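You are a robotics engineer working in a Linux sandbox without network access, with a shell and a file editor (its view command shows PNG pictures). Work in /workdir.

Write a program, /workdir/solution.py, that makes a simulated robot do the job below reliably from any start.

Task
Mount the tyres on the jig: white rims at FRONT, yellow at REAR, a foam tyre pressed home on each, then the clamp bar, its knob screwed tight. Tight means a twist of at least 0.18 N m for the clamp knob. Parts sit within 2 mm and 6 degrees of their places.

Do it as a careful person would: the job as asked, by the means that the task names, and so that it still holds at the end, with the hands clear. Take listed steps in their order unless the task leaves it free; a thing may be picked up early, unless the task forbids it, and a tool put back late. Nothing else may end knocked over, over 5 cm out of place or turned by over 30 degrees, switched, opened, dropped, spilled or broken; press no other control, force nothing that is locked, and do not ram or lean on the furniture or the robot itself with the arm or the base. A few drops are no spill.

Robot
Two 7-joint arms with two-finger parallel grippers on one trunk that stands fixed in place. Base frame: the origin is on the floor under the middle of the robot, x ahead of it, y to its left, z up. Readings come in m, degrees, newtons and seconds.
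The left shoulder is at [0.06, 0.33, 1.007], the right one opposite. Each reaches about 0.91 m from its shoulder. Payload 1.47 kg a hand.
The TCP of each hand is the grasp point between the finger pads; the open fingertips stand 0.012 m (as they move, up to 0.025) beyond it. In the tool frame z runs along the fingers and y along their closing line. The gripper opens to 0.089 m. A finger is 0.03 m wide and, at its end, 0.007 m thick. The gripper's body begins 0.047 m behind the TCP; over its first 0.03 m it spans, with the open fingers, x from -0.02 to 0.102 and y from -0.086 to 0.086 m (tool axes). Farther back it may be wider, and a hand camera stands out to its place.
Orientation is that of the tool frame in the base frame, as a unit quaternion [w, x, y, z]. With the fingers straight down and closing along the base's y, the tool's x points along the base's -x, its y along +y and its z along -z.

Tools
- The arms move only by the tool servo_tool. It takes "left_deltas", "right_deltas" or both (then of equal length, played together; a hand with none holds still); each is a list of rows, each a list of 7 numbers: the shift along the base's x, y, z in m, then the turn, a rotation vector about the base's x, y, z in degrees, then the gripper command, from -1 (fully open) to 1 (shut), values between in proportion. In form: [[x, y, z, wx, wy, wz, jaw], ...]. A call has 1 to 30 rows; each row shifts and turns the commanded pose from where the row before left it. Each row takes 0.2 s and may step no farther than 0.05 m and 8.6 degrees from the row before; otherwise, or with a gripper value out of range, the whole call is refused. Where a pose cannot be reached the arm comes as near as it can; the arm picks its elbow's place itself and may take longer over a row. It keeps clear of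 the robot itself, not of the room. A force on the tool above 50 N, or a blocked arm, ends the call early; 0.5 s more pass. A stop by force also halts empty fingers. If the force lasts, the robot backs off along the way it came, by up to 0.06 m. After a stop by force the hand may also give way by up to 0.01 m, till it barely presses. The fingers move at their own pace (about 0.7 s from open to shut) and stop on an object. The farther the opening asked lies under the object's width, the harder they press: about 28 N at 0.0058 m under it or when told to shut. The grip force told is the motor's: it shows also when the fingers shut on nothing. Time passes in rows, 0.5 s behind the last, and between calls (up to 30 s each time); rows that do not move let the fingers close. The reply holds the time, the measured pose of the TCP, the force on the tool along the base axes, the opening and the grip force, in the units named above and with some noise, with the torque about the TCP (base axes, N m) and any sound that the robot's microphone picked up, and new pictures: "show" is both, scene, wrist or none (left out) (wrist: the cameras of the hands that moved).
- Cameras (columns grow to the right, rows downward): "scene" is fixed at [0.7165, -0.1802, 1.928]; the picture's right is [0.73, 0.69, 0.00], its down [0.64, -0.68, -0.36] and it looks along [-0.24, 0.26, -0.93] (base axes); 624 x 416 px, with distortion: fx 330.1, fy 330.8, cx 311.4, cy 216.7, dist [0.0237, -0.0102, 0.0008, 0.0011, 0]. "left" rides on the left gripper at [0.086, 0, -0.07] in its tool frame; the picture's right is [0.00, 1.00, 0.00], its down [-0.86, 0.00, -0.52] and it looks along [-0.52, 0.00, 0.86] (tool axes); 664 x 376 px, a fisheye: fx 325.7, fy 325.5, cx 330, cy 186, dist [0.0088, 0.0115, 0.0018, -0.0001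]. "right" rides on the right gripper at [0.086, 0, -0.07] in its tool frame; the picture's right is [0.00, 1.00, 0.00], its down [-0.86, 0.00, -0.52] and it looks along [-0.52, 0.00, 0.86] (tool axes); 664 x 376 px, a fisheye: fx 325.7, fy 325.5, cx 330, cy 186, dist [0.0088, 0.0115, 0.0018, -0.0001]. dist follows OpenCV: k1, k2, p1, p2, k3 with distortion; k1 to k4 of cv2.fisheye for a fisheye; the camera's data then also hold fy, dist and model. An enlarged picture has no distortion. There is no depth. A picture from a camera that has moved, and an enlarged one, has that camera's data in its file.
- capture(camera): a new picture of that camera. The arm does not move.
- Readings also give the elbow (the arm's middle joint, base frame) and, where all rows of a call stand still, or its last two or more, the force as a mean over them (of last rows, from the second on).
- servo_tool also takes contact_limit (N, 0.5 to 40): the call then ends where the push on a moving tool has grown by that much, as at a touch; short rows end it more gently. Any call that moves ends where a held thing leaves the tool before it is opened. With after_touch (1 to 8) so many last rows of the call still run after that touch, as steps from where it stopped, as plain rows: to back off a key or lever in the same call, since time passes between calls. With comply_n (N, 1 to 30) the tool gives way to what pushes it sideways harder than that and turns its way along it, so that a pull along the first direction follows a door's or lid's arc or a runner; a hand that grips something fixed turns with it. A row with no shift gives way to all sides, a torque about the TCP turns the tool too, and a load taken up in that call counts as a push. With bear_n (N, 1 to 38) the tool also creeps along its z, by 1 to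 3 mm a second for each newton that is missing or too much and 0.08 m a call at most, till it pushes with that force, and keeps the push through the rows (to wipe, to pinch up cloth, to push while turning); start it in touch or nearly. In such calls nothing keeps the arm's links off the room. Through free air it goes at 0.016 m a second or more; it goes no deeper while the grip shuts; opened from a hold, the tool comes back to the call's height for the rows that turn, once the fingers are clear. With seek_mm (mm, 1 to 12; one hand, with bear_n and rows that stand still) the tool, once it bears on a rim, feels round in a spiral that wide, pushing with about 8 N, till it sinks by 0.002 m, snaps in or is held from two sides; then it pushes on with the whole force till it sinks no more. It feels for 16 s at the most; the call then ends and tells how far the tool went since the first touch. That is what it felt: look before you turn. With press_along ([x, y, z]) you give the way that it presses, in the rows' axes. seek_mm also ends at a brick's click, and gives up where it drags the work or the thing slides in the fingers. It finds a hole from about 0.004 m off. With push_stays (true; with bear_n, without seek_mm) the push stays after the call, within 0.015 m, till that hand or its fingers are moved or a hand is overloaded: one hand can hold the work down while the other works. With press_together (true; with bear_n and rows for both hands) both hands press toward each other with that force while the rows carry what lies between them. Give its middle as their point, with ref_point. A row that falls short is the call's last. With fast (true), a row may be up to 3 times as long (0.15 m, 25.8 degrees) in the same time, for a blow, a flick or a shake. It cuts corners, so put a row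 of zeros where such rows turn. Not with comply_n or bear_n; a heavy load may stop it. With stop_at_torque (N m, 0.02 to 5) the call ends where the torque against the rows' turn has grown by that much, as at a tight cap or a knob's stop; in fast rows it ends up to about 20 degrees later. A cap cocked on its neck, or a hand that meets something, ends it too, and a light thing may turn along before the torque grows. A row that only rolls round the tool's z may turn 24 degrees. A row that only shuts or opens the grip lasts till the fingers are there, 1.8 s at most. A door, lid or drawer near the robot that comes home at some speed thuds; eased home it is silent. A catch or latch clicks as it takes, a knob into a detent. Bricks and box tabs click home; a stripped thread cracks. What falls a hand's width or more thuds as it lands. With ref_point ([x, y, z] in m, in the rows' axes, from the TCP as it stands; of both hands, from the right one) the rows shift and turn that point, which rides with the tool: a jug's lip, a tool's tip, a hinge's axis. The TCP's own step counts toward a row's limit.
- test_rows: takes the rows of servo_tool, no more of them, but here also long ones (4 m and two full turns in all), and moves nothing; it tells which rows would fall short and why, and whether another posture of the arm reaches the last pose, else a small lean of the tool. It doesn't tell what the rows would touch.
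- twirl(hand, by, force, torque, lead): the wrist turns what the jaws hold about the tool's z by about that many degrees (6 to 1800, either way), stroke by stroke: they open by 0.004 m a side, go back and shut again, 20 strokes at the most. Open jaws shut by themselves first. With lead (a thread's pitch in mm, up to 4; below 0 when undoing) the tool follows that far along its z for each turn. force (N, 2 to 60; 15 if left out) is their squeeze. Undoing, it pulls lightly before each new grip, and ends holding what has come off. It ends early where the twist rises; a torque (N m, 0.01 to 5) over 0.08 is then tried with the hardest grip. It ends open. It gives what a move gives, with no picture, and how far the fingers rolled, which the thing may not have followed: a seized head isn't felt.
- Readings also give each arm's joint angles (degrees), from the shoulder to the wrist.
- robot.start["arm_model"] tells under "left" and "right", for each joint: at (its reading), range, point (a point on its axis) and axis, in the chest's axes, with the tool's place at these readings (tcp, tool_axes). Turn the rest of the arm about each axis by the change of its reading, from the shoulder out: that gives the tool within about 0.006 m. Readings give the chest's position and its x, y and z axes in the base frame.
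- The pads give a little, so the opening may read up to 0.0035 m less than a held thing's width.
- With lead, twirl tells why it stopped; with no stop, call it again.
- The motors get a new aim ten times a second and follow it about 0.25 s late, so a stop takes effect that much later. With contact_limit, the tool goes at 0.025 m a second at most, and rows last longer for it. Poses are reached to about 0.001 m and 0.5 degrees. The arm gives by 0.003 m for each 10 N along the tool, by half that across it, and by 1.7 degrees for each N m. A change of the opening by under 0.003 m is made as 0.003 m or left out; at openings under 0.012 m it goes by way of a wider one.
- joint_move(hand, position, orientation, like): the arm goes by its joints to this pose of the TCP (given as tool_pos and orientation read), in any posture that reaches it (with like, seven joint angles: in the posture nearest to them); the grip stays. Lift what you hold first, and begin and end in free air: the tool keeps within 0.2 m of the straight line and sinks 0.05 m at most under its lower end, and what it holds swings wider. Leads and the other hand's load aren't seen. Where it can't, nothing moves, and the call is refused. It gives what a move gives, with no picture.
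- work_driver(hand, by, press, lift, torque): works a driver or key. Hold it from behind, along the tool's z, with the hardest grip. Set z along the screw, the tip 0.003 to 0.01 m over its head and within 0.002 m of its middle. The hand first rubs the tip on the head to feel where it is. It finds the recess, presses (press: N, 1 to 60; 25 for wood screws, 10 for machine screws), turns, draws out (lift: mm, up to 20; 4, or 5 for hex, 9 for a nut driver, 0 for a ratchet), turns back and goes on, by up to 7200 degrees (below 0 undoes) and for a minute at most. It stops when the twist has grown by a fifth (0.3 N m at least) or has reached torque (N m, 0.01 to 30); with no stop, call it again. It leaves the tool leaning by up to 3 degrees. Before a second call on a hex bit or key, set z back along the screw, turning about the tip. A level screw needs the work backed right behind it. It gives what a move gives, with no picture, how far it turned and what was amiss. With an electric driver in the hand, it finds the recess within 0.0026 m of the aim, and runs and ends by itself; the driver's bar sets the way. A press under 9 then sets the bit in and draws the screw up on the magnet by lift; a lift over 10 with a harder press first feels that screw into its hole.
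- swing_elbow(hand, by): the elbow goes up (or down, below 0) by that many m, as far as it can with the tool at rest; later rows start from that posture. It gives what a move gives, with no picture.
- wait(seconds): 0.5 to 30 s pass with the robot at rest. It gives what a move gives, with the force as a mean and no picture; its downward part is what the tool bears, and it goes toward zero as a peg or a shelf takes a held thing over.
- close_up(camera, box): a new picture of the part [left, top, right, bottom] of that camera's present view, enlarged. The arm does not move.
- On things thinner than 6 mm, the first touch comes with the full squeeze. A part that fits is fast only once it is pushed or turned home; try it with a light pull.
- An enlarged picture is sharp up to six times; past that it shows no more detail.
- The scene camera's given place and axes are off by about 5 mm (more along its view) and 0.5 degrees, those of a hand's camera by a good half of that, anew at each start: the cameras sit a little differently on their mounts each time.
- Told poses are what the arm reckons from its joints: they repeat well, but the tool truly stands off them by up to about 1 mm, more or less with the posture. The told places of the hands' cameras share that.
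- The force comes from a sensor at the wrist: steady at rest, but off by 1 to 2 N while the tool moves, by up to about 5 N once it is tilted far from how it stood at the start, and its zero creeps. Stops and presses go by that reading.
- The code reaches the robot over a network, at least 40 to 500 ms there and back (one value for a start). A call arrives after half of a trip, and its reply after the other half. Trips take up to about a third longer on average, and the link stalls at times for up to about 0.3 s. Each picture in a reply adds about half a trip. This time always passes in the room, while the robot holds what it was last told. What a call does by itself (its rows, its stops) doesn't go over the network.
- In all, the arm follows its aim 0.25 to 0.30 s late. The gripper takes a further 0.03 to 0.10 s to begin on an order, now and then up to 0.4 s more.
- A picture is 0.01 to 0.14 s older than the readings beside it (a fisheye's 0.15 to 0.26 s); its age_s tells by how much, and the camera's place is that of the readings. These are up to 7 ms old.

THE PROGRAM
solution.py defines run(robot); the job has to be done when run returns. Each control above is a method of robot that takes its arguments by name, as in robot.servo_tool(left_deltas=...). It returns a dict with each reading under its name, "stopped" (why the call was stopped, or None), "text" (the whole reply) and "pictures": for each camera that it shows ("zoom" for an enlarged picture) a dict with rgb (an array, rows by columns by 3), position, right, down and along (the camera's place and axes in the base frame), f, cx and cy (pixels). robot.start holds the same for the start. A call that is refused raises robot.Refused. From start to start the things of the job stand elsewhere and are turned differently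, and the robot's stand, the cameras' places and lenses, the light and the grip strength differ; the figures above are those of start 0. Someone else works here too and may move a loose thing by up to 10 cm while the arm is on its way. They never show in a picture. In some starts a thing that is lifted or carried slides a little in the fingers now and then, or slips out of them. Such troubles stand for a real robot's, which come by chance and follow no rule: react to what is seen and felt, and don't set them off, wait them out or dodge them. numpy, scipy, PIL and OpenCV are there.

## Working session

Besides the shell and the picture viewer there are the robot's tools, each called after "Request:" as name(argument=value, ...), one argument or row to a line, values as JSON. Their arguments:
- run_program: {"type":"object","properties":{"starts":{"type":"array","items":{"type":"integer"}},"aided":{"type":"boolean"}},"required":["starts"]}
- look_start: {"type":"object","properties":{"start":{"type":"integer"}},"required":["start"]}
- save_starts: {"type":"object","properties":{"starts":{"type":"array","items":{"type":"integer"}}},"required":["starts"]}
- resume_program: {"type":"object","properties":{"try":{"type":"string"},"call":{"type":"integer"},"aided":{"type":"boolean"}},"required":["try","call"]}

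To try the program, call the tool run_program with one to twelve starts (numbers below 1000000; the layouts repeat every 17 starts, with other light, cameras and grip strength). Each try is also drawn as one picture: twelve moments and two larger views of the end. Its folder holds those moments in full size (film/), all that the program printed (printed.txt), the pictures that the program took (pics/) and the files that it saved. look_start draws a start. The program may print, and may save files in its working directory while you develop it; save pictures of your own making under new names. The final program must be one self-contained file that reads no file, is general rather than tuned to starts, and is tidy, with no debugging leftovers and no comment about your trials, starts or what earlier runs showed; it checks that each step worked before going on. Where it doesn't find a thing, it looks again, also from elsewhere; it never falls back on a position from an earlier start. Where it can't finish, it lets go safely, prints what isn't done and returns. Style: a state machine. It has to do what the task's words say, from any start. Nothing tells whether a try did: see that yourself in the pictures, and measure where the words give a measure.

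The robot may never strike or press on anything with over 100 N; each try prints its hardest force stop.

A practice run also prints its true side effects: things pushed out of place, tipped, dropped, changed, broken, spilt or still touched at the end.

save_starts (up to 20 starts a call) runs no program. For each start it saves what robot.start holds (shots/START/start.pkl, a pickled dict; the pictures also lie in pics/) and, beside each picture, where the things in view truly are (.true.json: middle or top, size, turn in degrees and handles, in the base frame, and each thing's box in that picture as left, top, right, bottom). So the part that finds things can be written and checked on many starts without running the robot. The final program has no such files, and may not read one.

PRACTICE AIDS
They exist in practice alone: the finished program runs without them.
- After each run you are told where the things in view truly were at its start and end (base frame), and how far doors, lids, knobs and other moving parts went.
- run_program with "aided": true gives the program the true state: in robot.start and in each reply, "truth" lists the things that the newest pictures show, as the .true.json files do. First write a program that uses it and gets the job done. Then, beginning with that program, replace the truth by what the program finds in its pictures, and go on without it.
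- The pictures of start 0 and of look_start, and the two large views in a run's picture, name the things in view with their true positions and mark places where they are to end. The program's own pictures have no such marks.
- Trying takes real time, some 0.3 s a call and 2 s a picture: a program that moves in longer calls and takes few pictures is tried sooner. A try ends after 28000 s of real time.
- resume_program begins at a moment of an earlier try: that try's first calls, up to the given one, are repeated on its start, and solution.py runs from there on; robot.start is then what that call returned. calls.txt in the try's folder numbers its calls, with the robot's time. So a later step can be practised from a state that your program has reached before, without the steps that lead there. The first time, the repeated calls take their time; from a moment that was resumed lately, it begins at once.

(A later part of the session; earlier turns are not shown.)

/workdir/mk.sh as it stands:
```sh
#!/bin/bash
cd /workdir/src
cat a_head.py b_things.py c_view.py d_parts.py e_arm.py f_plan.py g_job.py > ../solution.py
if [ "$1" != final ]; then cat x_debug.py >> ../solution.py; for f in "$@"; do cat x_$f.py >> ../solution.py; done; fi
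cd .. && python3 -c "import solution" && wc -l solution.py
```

```bash
cd /workdir; cat src/g_job.py
```

```text
# ---------------------------------------------------------------- the job

SQUEEZE = 12 * MM       # the fingers are asked to close this far under a part's width
TWIST_ASKED, TWIST_AIMED_AT = 0.18, 0.26    # N m
MOST_SETBACKS, MOST_STATES = 20, 300


class State(enum.Enum):
    """Each state is a method of Job that returns the next state."""
    FIND_JIG = 'find_jig'
    CALIBRATE = 'calibrate'
    SURVEY = 'survey'
    SEARCH = 'search'
    CHOOSE = 'choose'
    DRAG = 'drag'
    APPROACH = 'approach'
    GRASP = 'grasp'
    CARRY = 'carry'
    SET_DOWN = 'set_down'
    SEAT = 'seat'
    PRESS = 'press'
    SCREW = 'screw'
    RELEASE = 'release'
    CHECK = 'check'
    RECOVER = 'recover'
    FINISH = 'finish'


class Job:
    def __init__(self, robot):
        self.robot = robot
        self.arms = [Arm(robot, 'left'), Arm(robot, 'right')]
        self.to_do = list(STEPS)
        self.loose, self.mounted = [], []
        self.jig_guesses = self.guess_jig()
        self.rough_jig = None
        self.spots = []         # where a lost part is still to be searched for
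        self.failed = []        # tool poses at which the present step went wrong
        self.plan = None
        self.held = None        # the part's frame in the tool's
        self.goal = None        # the plan's goal as seen from the hand's present posture
        self.unloaded = 0.0     # the upward force on the tool before the part touched
        self.carrying = False   # the part is in the hand and not yet on its seat
        self.fast = False       # it has been pressed or screwed home

    @property
    def step(self):
        return self.to_do[0]

    def run(self):
        state, setbacks = State.FIND_JIG, 0
        for _ in range(MOST_STATES):
            if state is State.FINISH or (setbacks > MOST_SETBACKS and not self.carrying):
                break
            setbacks += state in (State.RECOVER, State.DRAG, State.SET_DOWN)
            try:
                state = getattr(self, state.value)()
            except (Trouble, self.robot.Refused) as trouble:
                print(f'{state.name}: {trouble}')
                state = State.FIND_JIG if self.arms[-1].jig is None else State.RECOVER
        self.finish()

    # ---- helpers

    def use(self, arm):
        """Clear the way for an arm, and set its posture right if need be."""
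        for other in self.arms:
            if other is not arm or arm.contorted:
                other.park()
        return arm

    def arm_near(self, point):
        return self.use(min(self.arms, key=lambda arm: np.linalg.norm(point - arm.shoulder)))

    def guess_jig(self):
        """Rough frames of the jig, from the scene camera first and then from the hands."""
        def overviews():
            height, width = self.robot.start['pictures']['scene']['rgb'].shape[:2]
            yield View(self.robot.close_up(camera='scene', box=[0, 0, width, height])['pictures']['zoom'])
            for y in (0.05, -0.05, 0.3, -0.3):
                point = np.array([0.55, y, BENCH_HEIGHT])
                arm = self.arm_near(point)
                arm.go(arm.viewpoint(point, 0.45, 0, 31), within=0.01)
                yield arm.look(point, 1)

        for arm in self.arms:
            arm.unfold()
        for view in overviews():
            jig = spot_jig(view)
            if jig is not None:
                yield jig
                yield jig @ pose([2 * PLATE_MIDDLE, 0, 0], spin(180))

    def record(self, parts):
        """Enter parts in the list of loose ones; True if any was not known to be there."""
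        news = False
        for part in parts:
            known = [other for other in self.loose if other.overlaps(part)]
            if any(other.overlaps(part) for other in self.mounted) or any(
                    other.name == part.name and apart(other.frame, part.frame) < 6 * MM for other in known):
                continue
            self.loose = [other for other in self.loose if other not in known] + [part]
            news = True
        return news

    def missing(self):
        """The names of the parts still needed whose places are not all known."""
        needed, known = [step.name for step in self.to_do], [part.name for part in self.loose]
        return [name for name in SHAPES if known.count(name) < needed.count(name)]

    def others(self, part):
        return [other for other in self.loose + self.mounted if other is not part]

    def planner(self, arm, part):
        return Planner(arm, part, self.others(part), self.failed)

    def search_from(self, point):
        """Begin a search at a point; it goes on over the nearest spots of the bench."""
        first = np.r_[point[:2], self.arms[0].jig[2, 3] + 20 * MM]
        rest = np.r_[self.arms[0].jig[:2, 3], first[2]] + grid([0.12, 0.42, 0], [0.12, 0.14, 1])
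        self.spots = [first, *sorted(rest, key=lambda spot: np.linalg.norm(spot - first))]
        return State.SEARCH

    def lose(self):
        """Forget the part in question and search for it where it was last."""
        part, self.plan = self.plan.part, None
        self.loose.remove(part)
        return self.search_from(part.middle)

    def hover(self, tool):
        """Bring the empty hand above a pose, doing the turn on the near side of the jig."""
        arm = self.plan.arm
        tool = arm.within_reach(above(arm, tool, self.plan.part))
        near = [pose([min(0, arm.jig[0, 3] - end[0, 3]), 0, 0]) @ end for end in (arm.tool, tool)]
        arm.go(*near, tool)

    def sight(self, guess, leeway):
        """Look at the part in question: its frame (None if it isn't there) and the picture."""
        arm, shape = self.plan.arm, self.plan.part.shape
        view = arm.look(carry(guess, [0, 0, shape.height / 2]), 0.13)
        frame, score = locate([view], shape, guess, leeway, heading_of(arm.tool))
        return frame if score > STILL_SEEN else None, view

    def sight_goal(self, view):
        """Take the goal from the lettering in this picture, so that the arm's own errors drop out."""
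        jig = self.plan.arm.jig
        letters, pixels = read_letters(view, jig, 4 * MM)
        if len(letters) >= 3:
            self.goal = fit_jig([(view, letters, pixels)], jig, 1)[0] @ np.linalg.inv(jig) @ self.plan.goal

    def measure_held(self):
        """See how the part sits in the fingers and where its goal lies."""
        arm = self.plan.arm
        frame, view = self.sight(arm.tool @ self.held, (7, 3, 7, 1.5, 7))
        if frame is None or not arm.holds(self.plan.part.shape.width):
            raise Trouble(f'the {self.plan.part.name} is not in the fingers as it was taken')
        self.held = np.linalg.inv(arm.tool) @ frame
        self.sight_goal(view)

    def gap(self):
        """How far the held part stands above its goal."""
        return (self.plan.arm.tool @ self.held)[2, 3] - self.goal[2, 3]

    def let_go(self):
        arm, part = self.plan.arm, self.plan.part
        self.carrying = False
        arm.grip(part.shape.width + PLAY)
        arm.go(arm.within_reach(above(arm, arm.tool, part)), within=0.02)

    def fastening(self):
        """The state that follows once the part rests on its seat."""
        self.plan.part.frame = raised(self.goal, self.step.proud)
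        return {'foam tyre': State.PRESS, 'clamp knob': State.SCREW}.get(self.step.name, State.RELEASE)

    # ---- states

    def find_jig(self):
        self.rough_jig = next(self.jig_guesses, None)
        return State.FINISH if self.rough_jig is None else State.CALIBRATE

    def calibrate(self):
        """Each arm reads the jig's lettering from several sides."""
        for arm in self.arms:
            self.use(arm)
            arm.mount, arm.jig, readings = np.zeros(6), None, []
            for y, heading, lean in ((0, -60, 31), (0.04, -90, 0), (0.05, 0, 0), (0.04, 90, 0),
                                     (0.03, 60, 31), (-0.05, -70, 15)):
                point = carry(self.rough_jig, LETTER_ROW) + [0, y * arm.side, 0]
                arm.go(arm.viewpoint(point, 0.22, heading * arm.side, lean), within=0.01)
                view = arm.look(point, 0.13)
                letters, pixels = read_letters(view, self.rough_jig, 10 * MM if readings else 25 * MM)
                if len(letters) >= 5:
                    readings.append((view, letters, pixels))
                    self.rough_jig, mount, miss = fit_jig(readings, self.rough_jig, 20, 3)
            if len(readings) < 4 or miss > 0.4:
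                raise Trouble("the jig's lettering can't be read")
            arm.jig, arm.mount = self.rough_jig, mount
        return State.SURVEY

    def survey(self):
        """Look over the bench till all parts are known."""
        for x, y in ((-0.1, -0.28), (-0.1, 0), (-0.1, 0.28), (-0.02, 0.14), (-0.02, -0.14), (-0.02, -0.42), (-0.02, 0.42)):
            if self.missing():
                point = self.arms[0].bench[:3, 3] + [x, y, 0]
                arm = self.arm_near(point)
                arm.go(arm.viewpoint(point, 0.42, 0, 31), within=0.01)
                area = pose(arm.bench[:3, 3] + [0, y, 0])
                self.record(find_parts(arm.look(point, 1), (RIM, TYRE, KNOB, BAR), area, (0.26, 0.3)))
        return State.CHOOSE

    def search(self):
        """Look at the next spot from three sides, for a part that may lie at any tilt and height."""
        name = self.step.name
        if not self.spots:
            if any(part.name == name for part in self.loose):
                return State.CHOOSE
            print(f'no loose {name} is to be found')
            return State.FINISH
        point, views = self.spots.pop(0), []
        arm = self.arm_near(point)
        arm.asked = FULL_OPENING
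        arm.rise(point[2] + 0.1)
        for heading, lean in ((-70, 5), (0, 40), (70, 5)):
            arm.go(arm.viewpoint(point, 0.33, heading, lean), within=0.01)
            views.append(arm.look(point, 0.16))
        part = find_stray(views, name, point, self.loose + self.mounted, arm.bench[2, 3])
        if part:
            self.loose.append(part)
        return State.SEARCH if not part and name in self.missing() else State.CHOOSE

    def choose(self):
        """Pick the part, the arm and the grip. A part gone astray comes first: it may lie in the way."""
        parts = [part for part in self.loose if part.name == self.step.name]
        if not parts:
            return self.search_from(self.arms[0].jig[:3, 3])
        planners = [self.planner(arm, part) for arm in self.arms
                    for part in [part for part in parts if part.astray] or parts]
        plans = [planner.mounting(self.step.frame(planner.arm.jig)) for planner in planners]
        if min(plan.cost for plan in plans) > AWKWARD:
            plans += [replace(plan, cost=plan.cost + AWKWARD) for plan in map(Planner.righting, planners)]
        self.plan = min(plans, key=lambda plan: plan.cost)
        return State.APPROACH if self.plan.cost < HOPELESS else State.DRAG

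    def drag(self):
        """Set the shut fingertips on a part that they can't get round, and draw it toward free space."""
        part = self.plan.part
        arm = self.plan.arm = self.arm_near(part.middle)
        tip = pose([*part.middle[:2], arm.bench[2, 3] + 2 * MM], attitude(arm.bearing(part.middle), 20))
        tool = tip @ pose([FINGER_HALF_WIDTH, 0, -finger_length(0)])
        shift = self.planner(arm, part).dragging()
        arm.asked = 0
        self.hover(tool)
        arm.follow([tool], stride=3 * MM, contact_limit=4)
        arm.follow([pose(shift) @ arm.tool], stride=2 * MM, bear_n=5, press_along=[0, 0, -1])
        arm.rise(arm.tool[2, 3] + 40 * MM)
        return self.lose()

    def approach(self):
        """Hover over the part and see whether it and its neighbours still lie as known."""
        arm, part = self.use(self.plan.arm), self.plan.part
        arm.asked = part.shape.width + PLAY
        self.hover(part.frame @ self.plan.grip)
        frame, view = self.sight(part.frame, (7, 7, 4, 3, 3) if part.astray else (7, 7, 2, 0.5, 0.5))
        around = find_parts(view, (RIM, TYRE, KNOB), pose([*part.middle[:2], arm.bench[2, 3]]), (0.15, 0.15))
        if frame is None:
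            search = self.lose()
            self.record([] if part.astray else around)
            return search if part.astray or part.name in self.missing() else State.CHOOSE
        turned = np.linalg.norm(turn_vector(part.frame[:3, :3].T @ frame[:3, :3])) > 6
        part.frame = lifted_onto(arm.bench[2, 3] - 0.5 * MM, part.shape, frame)
        news = self.record([other for other in around if not other.overlaps(part)])
        return State.CHOOSE if news or turned else State.GRASP

    def grasp(self):
        arm, part, grip = self.plan.arm, self.plan.part, self.plan.grip
        tool = part.frame @ grip
        arm.go(arm.within_reach(above(arm, tool, part)), within=1.2 * MM)
        arm.follow([tool @ pose([0, 0, part.shape.sink])], stride=5 * MM, contact_limit=6)
        if arm.tool[2, 3] > tool[2, 3] + 3 * MM:
            raise Trouble(f'the fingers met something on the way to the {part.name}')
        frame, _ = self.sight(part.frame, (4, 4, 3, 2, 2) if part.astray else (4, 4, 2, 0.5, 0.5))
        if frame is None:
            raise Trouble(f'the {part.name} is not between the fingers')
        self.unloaded, part.astray = arm.force[2], True
        arm.grip(part.shape.width - SQUEEZE)
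        if not arm.holds(part.shape.width):
            raise Trouble(f'the fingers did not close on the {part.name}')
        # The closing fingers have centred and squared it.
        seen = np.linalg.inv(arm.tool) @ frame
        self.held = aligned(pose(seen[:3, 3] * [1, 0, 1], grip[:3, :3].T), seen, 0)
        self.goal, self.fast, arm.snaps = self.plan.goal, False, 0
        if (self.step.proud and self.plan.final and apart(frame, self.goal) < 4 * MM and tilt_of(frame) < 4
                and self.gap() < self.step.proud + 3 * MM):
            return self.fastening()
        self.carrying = True
        return State.CARRY

    def carry(self):
        """Lift the part by feel and bring it above its goal."""
        arm, part = self.plan.arm, self.plan.part
        points = np.vstack([hand_points(part.shape.width), carry(self.held, part.shape.hull)])
        way = route(arm, self.plan.goal @ np.linalg.inv(self.held), points, obstacles(arm.jig, self.others(part)))
        if not arm.follow(way[:1], stride=5 * MM, contact_limit=12):
            raise Trouble(f'the {arm.name} arm was {arm.stopped}')
        arm.go(*way)
        if not self.plan.final:
            return State.SET_DOWN
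        self.measure_held()
        return State.SEAT

    def set_down(self):
        """Lower the part by feel onto whatever is below it, and leave it there."""
        arm, part = self.plan.arm, self.plan.part
        self.carrying = False
        part.frame = arm.tool @ self.held
        arm.follow([raised(arm.tool, arm.bench[2, 3] - part.bottom - 8 * MM)], stride=3 * MM, contact_limit=4)
        part.frame = arm.tool @ self.held
        self.let_go()
        return self.lose()

    def seat(self):
        """Aim from just above and lower by feel; where the part catches, lift and aim a little aside."""
        arm, step, shape = self.plan.arm, self.step, self.plan.part.shape
        hover = step.entry - step.seat + 4 * MM

        def tool(height, aside=(0, 0)):
            return pose([*np.multiply(aside, MM), height]) @ self.goal @ np.linalg.inv(self.held)

        for aside in ((0, 0), (0, 0), (1, 0), (-1, 0), (0, 1), (0, -1)):
            arm.go(tool(hover), within=1.5 * MM, stride=0.015)
            self.measure_held()
            arm.go(tool(hover, aside), within=0.6 * MM, lever=max(shape.length, shape.width) / 2)
            self.unloaded = arm.force[2]
            arm.follow([tool(step.proud - 4 * MM, aside)], stride=2.5 * MM, contact_limit=7)
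            if not arm.holds(shape.width):
                raise Trouble(f'the {step.name} left the fingers')
            if self.gap() < step.proud + 2.2 * MM:
                self.carrying = False
                return self.fastening()
            arm.bear(self.unloaded)
        raise Trouble(f'the {step.name} does not go down')

    def press(self):
        """Push the tyre home; harder if its snap was not heard."""
        arm = self.plan.arm
        arm.bear(self.unloaded + 15)
        if arm.snaps == 0:
            arm.bear(self.unloaded + 28)
        self.fast = arm.snaps > 0 or (self.gap() < 2 * MM and arm.force[2] > self.unloaded + 20)
        return State.RELEASE

    def screw(self):
        """Turn the knob clockwise in long strokes, and once it resists in short ones till it is tight."""
        arm = self.plan.arm
        arm.bear(self.unloaded + 3)
        start, travel = arm.tool, np.clip(self.gap(), 0, THREAD_LENGTH)
        pivot = self.held[:3, 3] * [1, 0, 1]
        axis = carry(start, pivot)

        def tool(angle, turned):
            return raised(turned_about(start, [0, 0, angle], axis), -min(THREAD_PITCH * turned / 360, travel))

        def limit(way):
            angle = 0
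            while abs(heading_of(start) + angle) < 170 and arm.reaches(tool(angle + way, 0)):
                angle += way
            return angle

        first, last = limit(5), limit(-5)
        angle, turned, zero, twists = 0, 0, arm.twist(axis), []
        while len(twists) < 4 or np.mean(twists[-4:]) < TWIST_AIMED_AT:
            if len(twists) > 24 or first - last < 30 or turned > 360 * (THREAD_LENGTH / THREAD_PITCH + 4):
                break
            if angle - last < 15:
                arm.grip(KNOB.width + PLAY)
                arm.go(tool(first, turned), within=1 * MM, pivot=pivot)
                angle, zero = first, arm.twist(axis)
                arm.grip(KNOB.width - SQUEEZE)
                if not arm.holds(KNOB.width):
                    raise Trouble('the fingers did not close on the knob')
            stroke, limits = (15, {}) if twists else (angle - last, {'stop_at_torque': 0.2})
            arm.follow([tool(angle - stroke, turned + stroke)], pivot=pivot, settle=0, **limits)
            reached = heading_of(arm.tool) - heading_of(start)
            if not arm.stopped and reached > angle - stroke + 8:
                last = reached + 5      # the arm turns no farther
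            angle, turned = reached, turned + max(angle - reached, 5)
            twists.append(arm.twist(axis) - zero)
            if not arm.stopped and max(twists[-4:]) < 0.08:
                twists = []
        self.fast = len(twists) >= 4 and np.mean(twists[-4:]) >= TWIST_ASKED
        return State.RELEASE

    def release(self):
        arm = self.plan.arm
        if arm.force[2] > self.unloaded + 4:
            arm.bear(self.unloaded + 2)
        self.let_go()
        return State.CHECK

    def check(self):
        """See that the part has stayed where it belongs."""
        part = self.plan.part
        frame, view = self.sight(raised(self.goal, 2 * MM), (3, 3, 6, 0.5, 0.5))
        self.sight_goal(view)
        if frame is None:
            raise Trouble(f'the {part.name} is not seen in its place')
        part.frame = frame
        askew = part.shape.symmetry and abs(wrap(heading_of(frame) - heading_of(self.goal), part.shape.symmetry))
        if apart(frame, self.goal) > 2 * MM or frame[2, 3] > self.goal[2, 3] + 2.5 * MM or askew > 4.5:
            raise Trouble(f'the {part.name} is not seated')
        if self.step.proud and not self.fast:
            raise Trouble(f'the {part.name} is not fast yet')
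        part.frame = self.plan.goal
        self.loose.remove(part)
        self.mounted.append(part)
        self.to_do.pop(0)
        self.plan, self.failed = None, []
        return State.CHOOSE if self.to_do else State.FINISH

    def recover(self):
        """Empty the hand, on a free spot if it can get there. A part that it has handled is looked for anew."""
        plan = self.plan
        if plan is None:
            return State.SEARCH if self.spots else State.CHOOSE
        if plan.grip is not None:
            self.failed += [plan.part.frame @ plan.grip, plan.goal @ plan.grip]
        if self.carrying:
            plan.part.frame = plan.arm.tool @ self.held
        if self.carrying and plan.arm.holds(plan.part.shape.width):
            if not plan.final:
                return State.SET_DOWN
            self.plan = self.planner(plan.arm, plan.part).parking(np.linalg.inv(self.held))
            return State.CARRY
        self.let_go()
        return self.lose() if plan.part.astray else State.CHOOSE

    def finish(self):
        """Leave with empty hands and tell what is left."""
        moves = [self.set_down if self.carrying else self.let_go] if self.plan else []
        for move in moves + [arm.park for arm in self.arms]:
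            try:
                move()
            except (Trouble, self.robot.Refused) as trouble:
                print(f'FINISH: {trouble}')
        print('Not done: ' + '; '.join(map(str, self.to_do)) if self.to_do else 'All parts are mounted.')


def run(robot):
    Job(robot).run()
```

```bash
cd /workdir; ./mk.sh; cat src/x_debug.py; cat h1.py q1.py st1.py
```

```text
1520 solution.py


# ======== development logging ========
np.set_printoptions(precision=1, suppress=True, linewidth=200)
import builtins as _b, pickle as _pk
_log = [None]
def print(*a, **k):
    if _log[0] is None: _log[0] = open('log.txt', 'w')
    _b.print(*a, **k, file=_log[0], flush=True)
    if not str(a[0]).startswith(' ') and '##' not in str(a[0]): _b.print(f'{_T[0]:.0f}', *a, **k)
_S = []
import time as _tm
_W0 = _tm.time(); _LIMIT = [1700]
_T = [0.0]; _N = [0]; _truth = []
def _wrap(cls, name, after=None, before=None):
    old = getattr(cls, name) if not isinstance(cls, dict) else cls[name]
    def new(*a, **k):
        if before: before(*a, **k)
        r = old(*a, **k)
        if after: after(r, *a, **k)
        return r
    if isinstance(cls, dict): cls[name] = new
    else: setattr(cls, name, new)
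def _ang(f): return np.array([np.degrees(np.arcsin(-f[1, 2])), np.degrees(np.arcsin(f[0, 2])), heading_of(f)])
def _note(r, a, reply):
    _T[0] = reply['time_s']
    if _T[0] > _LIMIT[0] or _tm.time() - _W0 > 1500: print('WATCHDOG'); raise SystemExit
    known = ('time_s', 'left_', 'right_', 'chest', 'left joints', 'right joints')
    extra = [l for l in reply.get('text', '').split('\n') if l and not l.startswith(known)]
    if _T[0] > 0:
        print(f"     {_T[0]:.1f} {a.name[0]} {a.tool[:3,3]*1e3} h{heading_of(a.tool):.1f} l{180-tilt_of(a.tool):.1f} F{a.force} Tz{a.torque[2]:.2f} op{a.opening*1e3:.1f} g{reply[a.name+'_finger_force']} q{np.round(reply[a.name+'_joint angles']).astype(int).tolist()}", (a.stopped or '')[:110], [e for e in extra if not e.startswith('stop')] or '')
_wrap(Arm, 'note', _note)
for _s in State:
    if _s.value:
        _wrap(Job, _s.value, before=lambda j, _s=_s: print(f'{_T[0]:.0f} ## {_s.name} {j.to_do[0] if j.to_do else ""}'))
def _plan(r, j):
    p = j.plan
    if p and r is State.APPROACH:
        print(f'  PLAN {p.arm.name} {"" if p.final else "RIGHTING "}cost {p.cost:.1f} part {p.part.frame[:3,3]*1e3} lean {180-tilt_of(p.grip):.0f} h {heading_of(p.part.frame@p.grip):.0f}>{heading_of(p.goal@p.grip):.0f}')
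_wrap(Job, 'choose', _plan)
_wrap(Job, 'calibrate', lambda r, j: [print('  CAL', a.name, a.jig[:3, 3] * 1e3, f'{heading_of(a.jig):.2f}', np.round(a.mount, 2).tolist()) for a in j.arms])
_wrap(Job, 'survey', lambda r, j: print('  LOOSE', [(p.name, (p.frame[:3, 3] * 1e3).round().tolist()) for p in j.loose]))
_last = [None]
_wrap(globals(), 'locate', lambda r, *a, **k: _last.__setitem__(0, r))
def _sight(r, j, guess, leeway):
    f, s = _last[0]
    a = j.plan.arm
    _S.append(dict(t=_T[0], name=j.plan.part.name, guess=guess, leeway=leeway, tool=a.tool, mount=a.mount, arm=a.name, frame=f, score=s, jig=a.jig, grip=j.plan.grip, goal=j.plan.goal, eye=r[1].eye))
    _pk.dump(_S, open('sights.pkl', 'wb'))
    print(f'  SIGHT {j.plan.part.name} {s:.2f} at {f[:3,3]*1e3} ang {_ang(f)} d {(f[:3,3]-guess[:3,3])*1e3} {turn_vector(f[:3,:3]@guess[:3,:3].T)}')
_wrap(Job, 'sight', _sight)
_wrap(globals(), 'read_letters', lambda r, *a: _N.__setitem__(0, len(r[0])))
_wrap(Job, 'sight_goal', lambda r, j, v: print(f'  GOAL n{_N[0]} {(j.goal[:3,3]-j.plan.goal[:3,3])*1e3} {wrap(heading_of(j.goal)-heading_of(j.plan.goal)):.2f}'))
_wrap(Job, 'gap', lambda r, j: print(f'  GAP {j.plan.part.name} {r*1e3:.1f} off {((j.plan.arm.tool@j.held)[:2,3]-j.goal[:2,3])*1e3} in tool {j.plan.arm.tool[:3,:3].T@np.r_[((j.plan.arm.tool@j.held)[:2,3]-j.goal[:2,3])*1e3,0]} {j.plan.arm.name} snaps {j.plan.arm.snaps}'))
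_wrap(Arm, 'twist', lambda r, a, ax: print(f'  TWIST {r:.3f}'))
_wrap(Job, 'measure_held', lambda r, j: print(f'  HELD {j.plan.arm.name} {j.plan.part.name} {(j.held[:3,3]-np.linalg.inv(j.plan.grip)[:3,3])*1e3} {turn_vector(j.held[:3,:3]@j.plan.grip[:3,:3])}'))

def _fs(r, views, name, point, known, floor):
    _F.append(dict(name=name, point=point, t=_T[0], known=[(p.name, p.frame) for p in known], truth=_truth[-1] if _truth else None, jig=pose([0, 0, point[2] - 0.02]),
                   views=[dict(rgb=v.rgb, eye=v.eye, axes=v.axes, focal=v.focal, centre=v.centre) for v in views]))
    _pk.dump(_F, open('drops.pkl', 'wb'))
    T = [f"{np.array(t['centre'])*1e3} t{t['tilt']}" for t in (_truth[-1] if _truth else []) if t['name'] == name and all(np.linalg.norm(t['centre'] - p.middle) > 0.008 for p in known if p.name == name)]
    print('STRAY' if r else ' STRAY', name, r and f'{r.middle*1e3} t{tilt_of(r.frame):.0f} {[round(float(support(v, v.edges, r.shape, r.frame)[0]), 2) for v in views]}', *T)
_F = []
_wrap(globals(), 'find_stray', _fs)
def _look(r, a, point, radius):
    if radius == 0.16 and 'truth' in a.robot.start: _truth.append(a.robot.capture(camera=a.name).get('truth'))
_wrap(Arm, 'look', _look)
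import re,sys,glob,numpy as np
np.set_printoptions(precision=1,suppress=True,linewidth=200)
for f in sorted(sum([glob.glob(p+'*/log.txt') for p in sys.argv[1:]],[])):
    out=[];last=None;tool=None;grasp=None
    for l in open(f):
        m=re.match(r' +([\d.]+) ([lr]) (\[.*?\]) h(\S+) l(\S+)',l)
        if m: tool=m
        if '## CARRY' in l: grasp=tool; last=None
        m=re.match(r'  HELD (\w+) (.*?) \[(.*?)\] \[(.*?)\]',l)
        if m:
            v=np.array((m[3]+' '+m[4]).split(),float)
            if m[2]=='clamp bar' and last is None:
                z=float(grasp[3][1:-1].split()[2]); le=np.radians(float(grasp[5])); out.append(f'bar tip{z-25*np.cos(le)-15*np.sin(le)-820:.1f} l{grasp[5]} {v}')
            elif (last is None and (np.abs(v[:3]).max()>4 or np.abs(v[3:5]).max()>4)) or (last is not None and np.abs(v-last)[:5].max()>1.8): out.append(f'{"*" if last is not None else ""}{m[2][:8]} {v-(last if last is not None else 0)}')
            last=v
        if 'left the tool' in l and tool and l.startswith(' '):
            z=float(grasp[3][1:-1].split()[2]); le=np.radians(float(grasp[5])); out.append(f'SLIP tip{z-25*np.cos(le)-15*np.sin(le)-820:.1f} l{grasp[5]} op{l.split("op")[1][:4]}')
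    print(f[5:-8],' | '.join(out))
import re,sys,glob,numpy as np
np.set_printoptions(linewidth=200)
for f in sorted(sum([glob.glob(p+'*/log.txt') for p in sys.argv[1:]],[])):
    Q={'l':[],'r':[]}
    for l in open(f):
        m=re.match(r' +([\d.]+) ([lr]) .* q(\[.*?\])',l)
        if m: Q[m[2]].append([float(m[1])]+eval(m[3]))
    for a in Q:
        q=np.array(Q[a]); print(f[5:-8],a,'min',q[:,1:].min(0).astype(int),'max',q[:,1:].max(0).astype(int))
import sys,glob,re,numpy as np,collections
np.set_printoptions(precision=2,suppress=True,linewidth=170)
nums=lambda s:[float(x) for x in re.findall(r'-?\d+\.?\d*',s)]
S=collections.defaultdict(list); G=collections.defaultdict(list); retry=0; C=collections.defaultdict(list); H=collections.defaultdict(list); tw=[]
for d in sorted(glob.glob(sys.argv[1]+'*')):
    st=None; last=None; prev=None; T=[]
    for l in open(d+'/log.txt'):
        if '##' in l:
            st=l.split()[2]; ng=0
            if st=='RELEASE' and T: tw.append((d[-7:],len(T),np.round(T[-4:],2).tolist(),round(np.mean(T[-4:]),2))); T=[]
        if 'SIGHT' in l:
            n=l.split()[2]; v=nums(l); S[st,n].append(v[0]); last=v
            if st in('CARRY','SEAT') and (np.abs(v[7:10]).max()>3 or np.abs(v[10:12]).max()>2.5): print(d[-7:],st,l.strip())
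        if 'GAP' in l and st=='SEAT':
            n=l.split()[2]; G[n].append(nums(l)[:3]); ng+=1
            if ng>1: print(d[-7:],'RETRY',n,ng)
        if 'TWIST' in l:
            v=nums(l)[0]
            T.append(v)
        if 'HELD' in l: H[l.split()[3]].append(nums(l))
for k in sorted(S): print(k,len(S[k]),np.percentile(S[k],[0,10,50]))
for k in G: a=np.array(G[k]); print('GAP',k,a.mean(0),a.std(0),a.min(0),a.max(0))
for k in H: a=np.array(H[k]); print('HELD',k,a.mean(0),a.std(0))
for t in tw: print(t)
```

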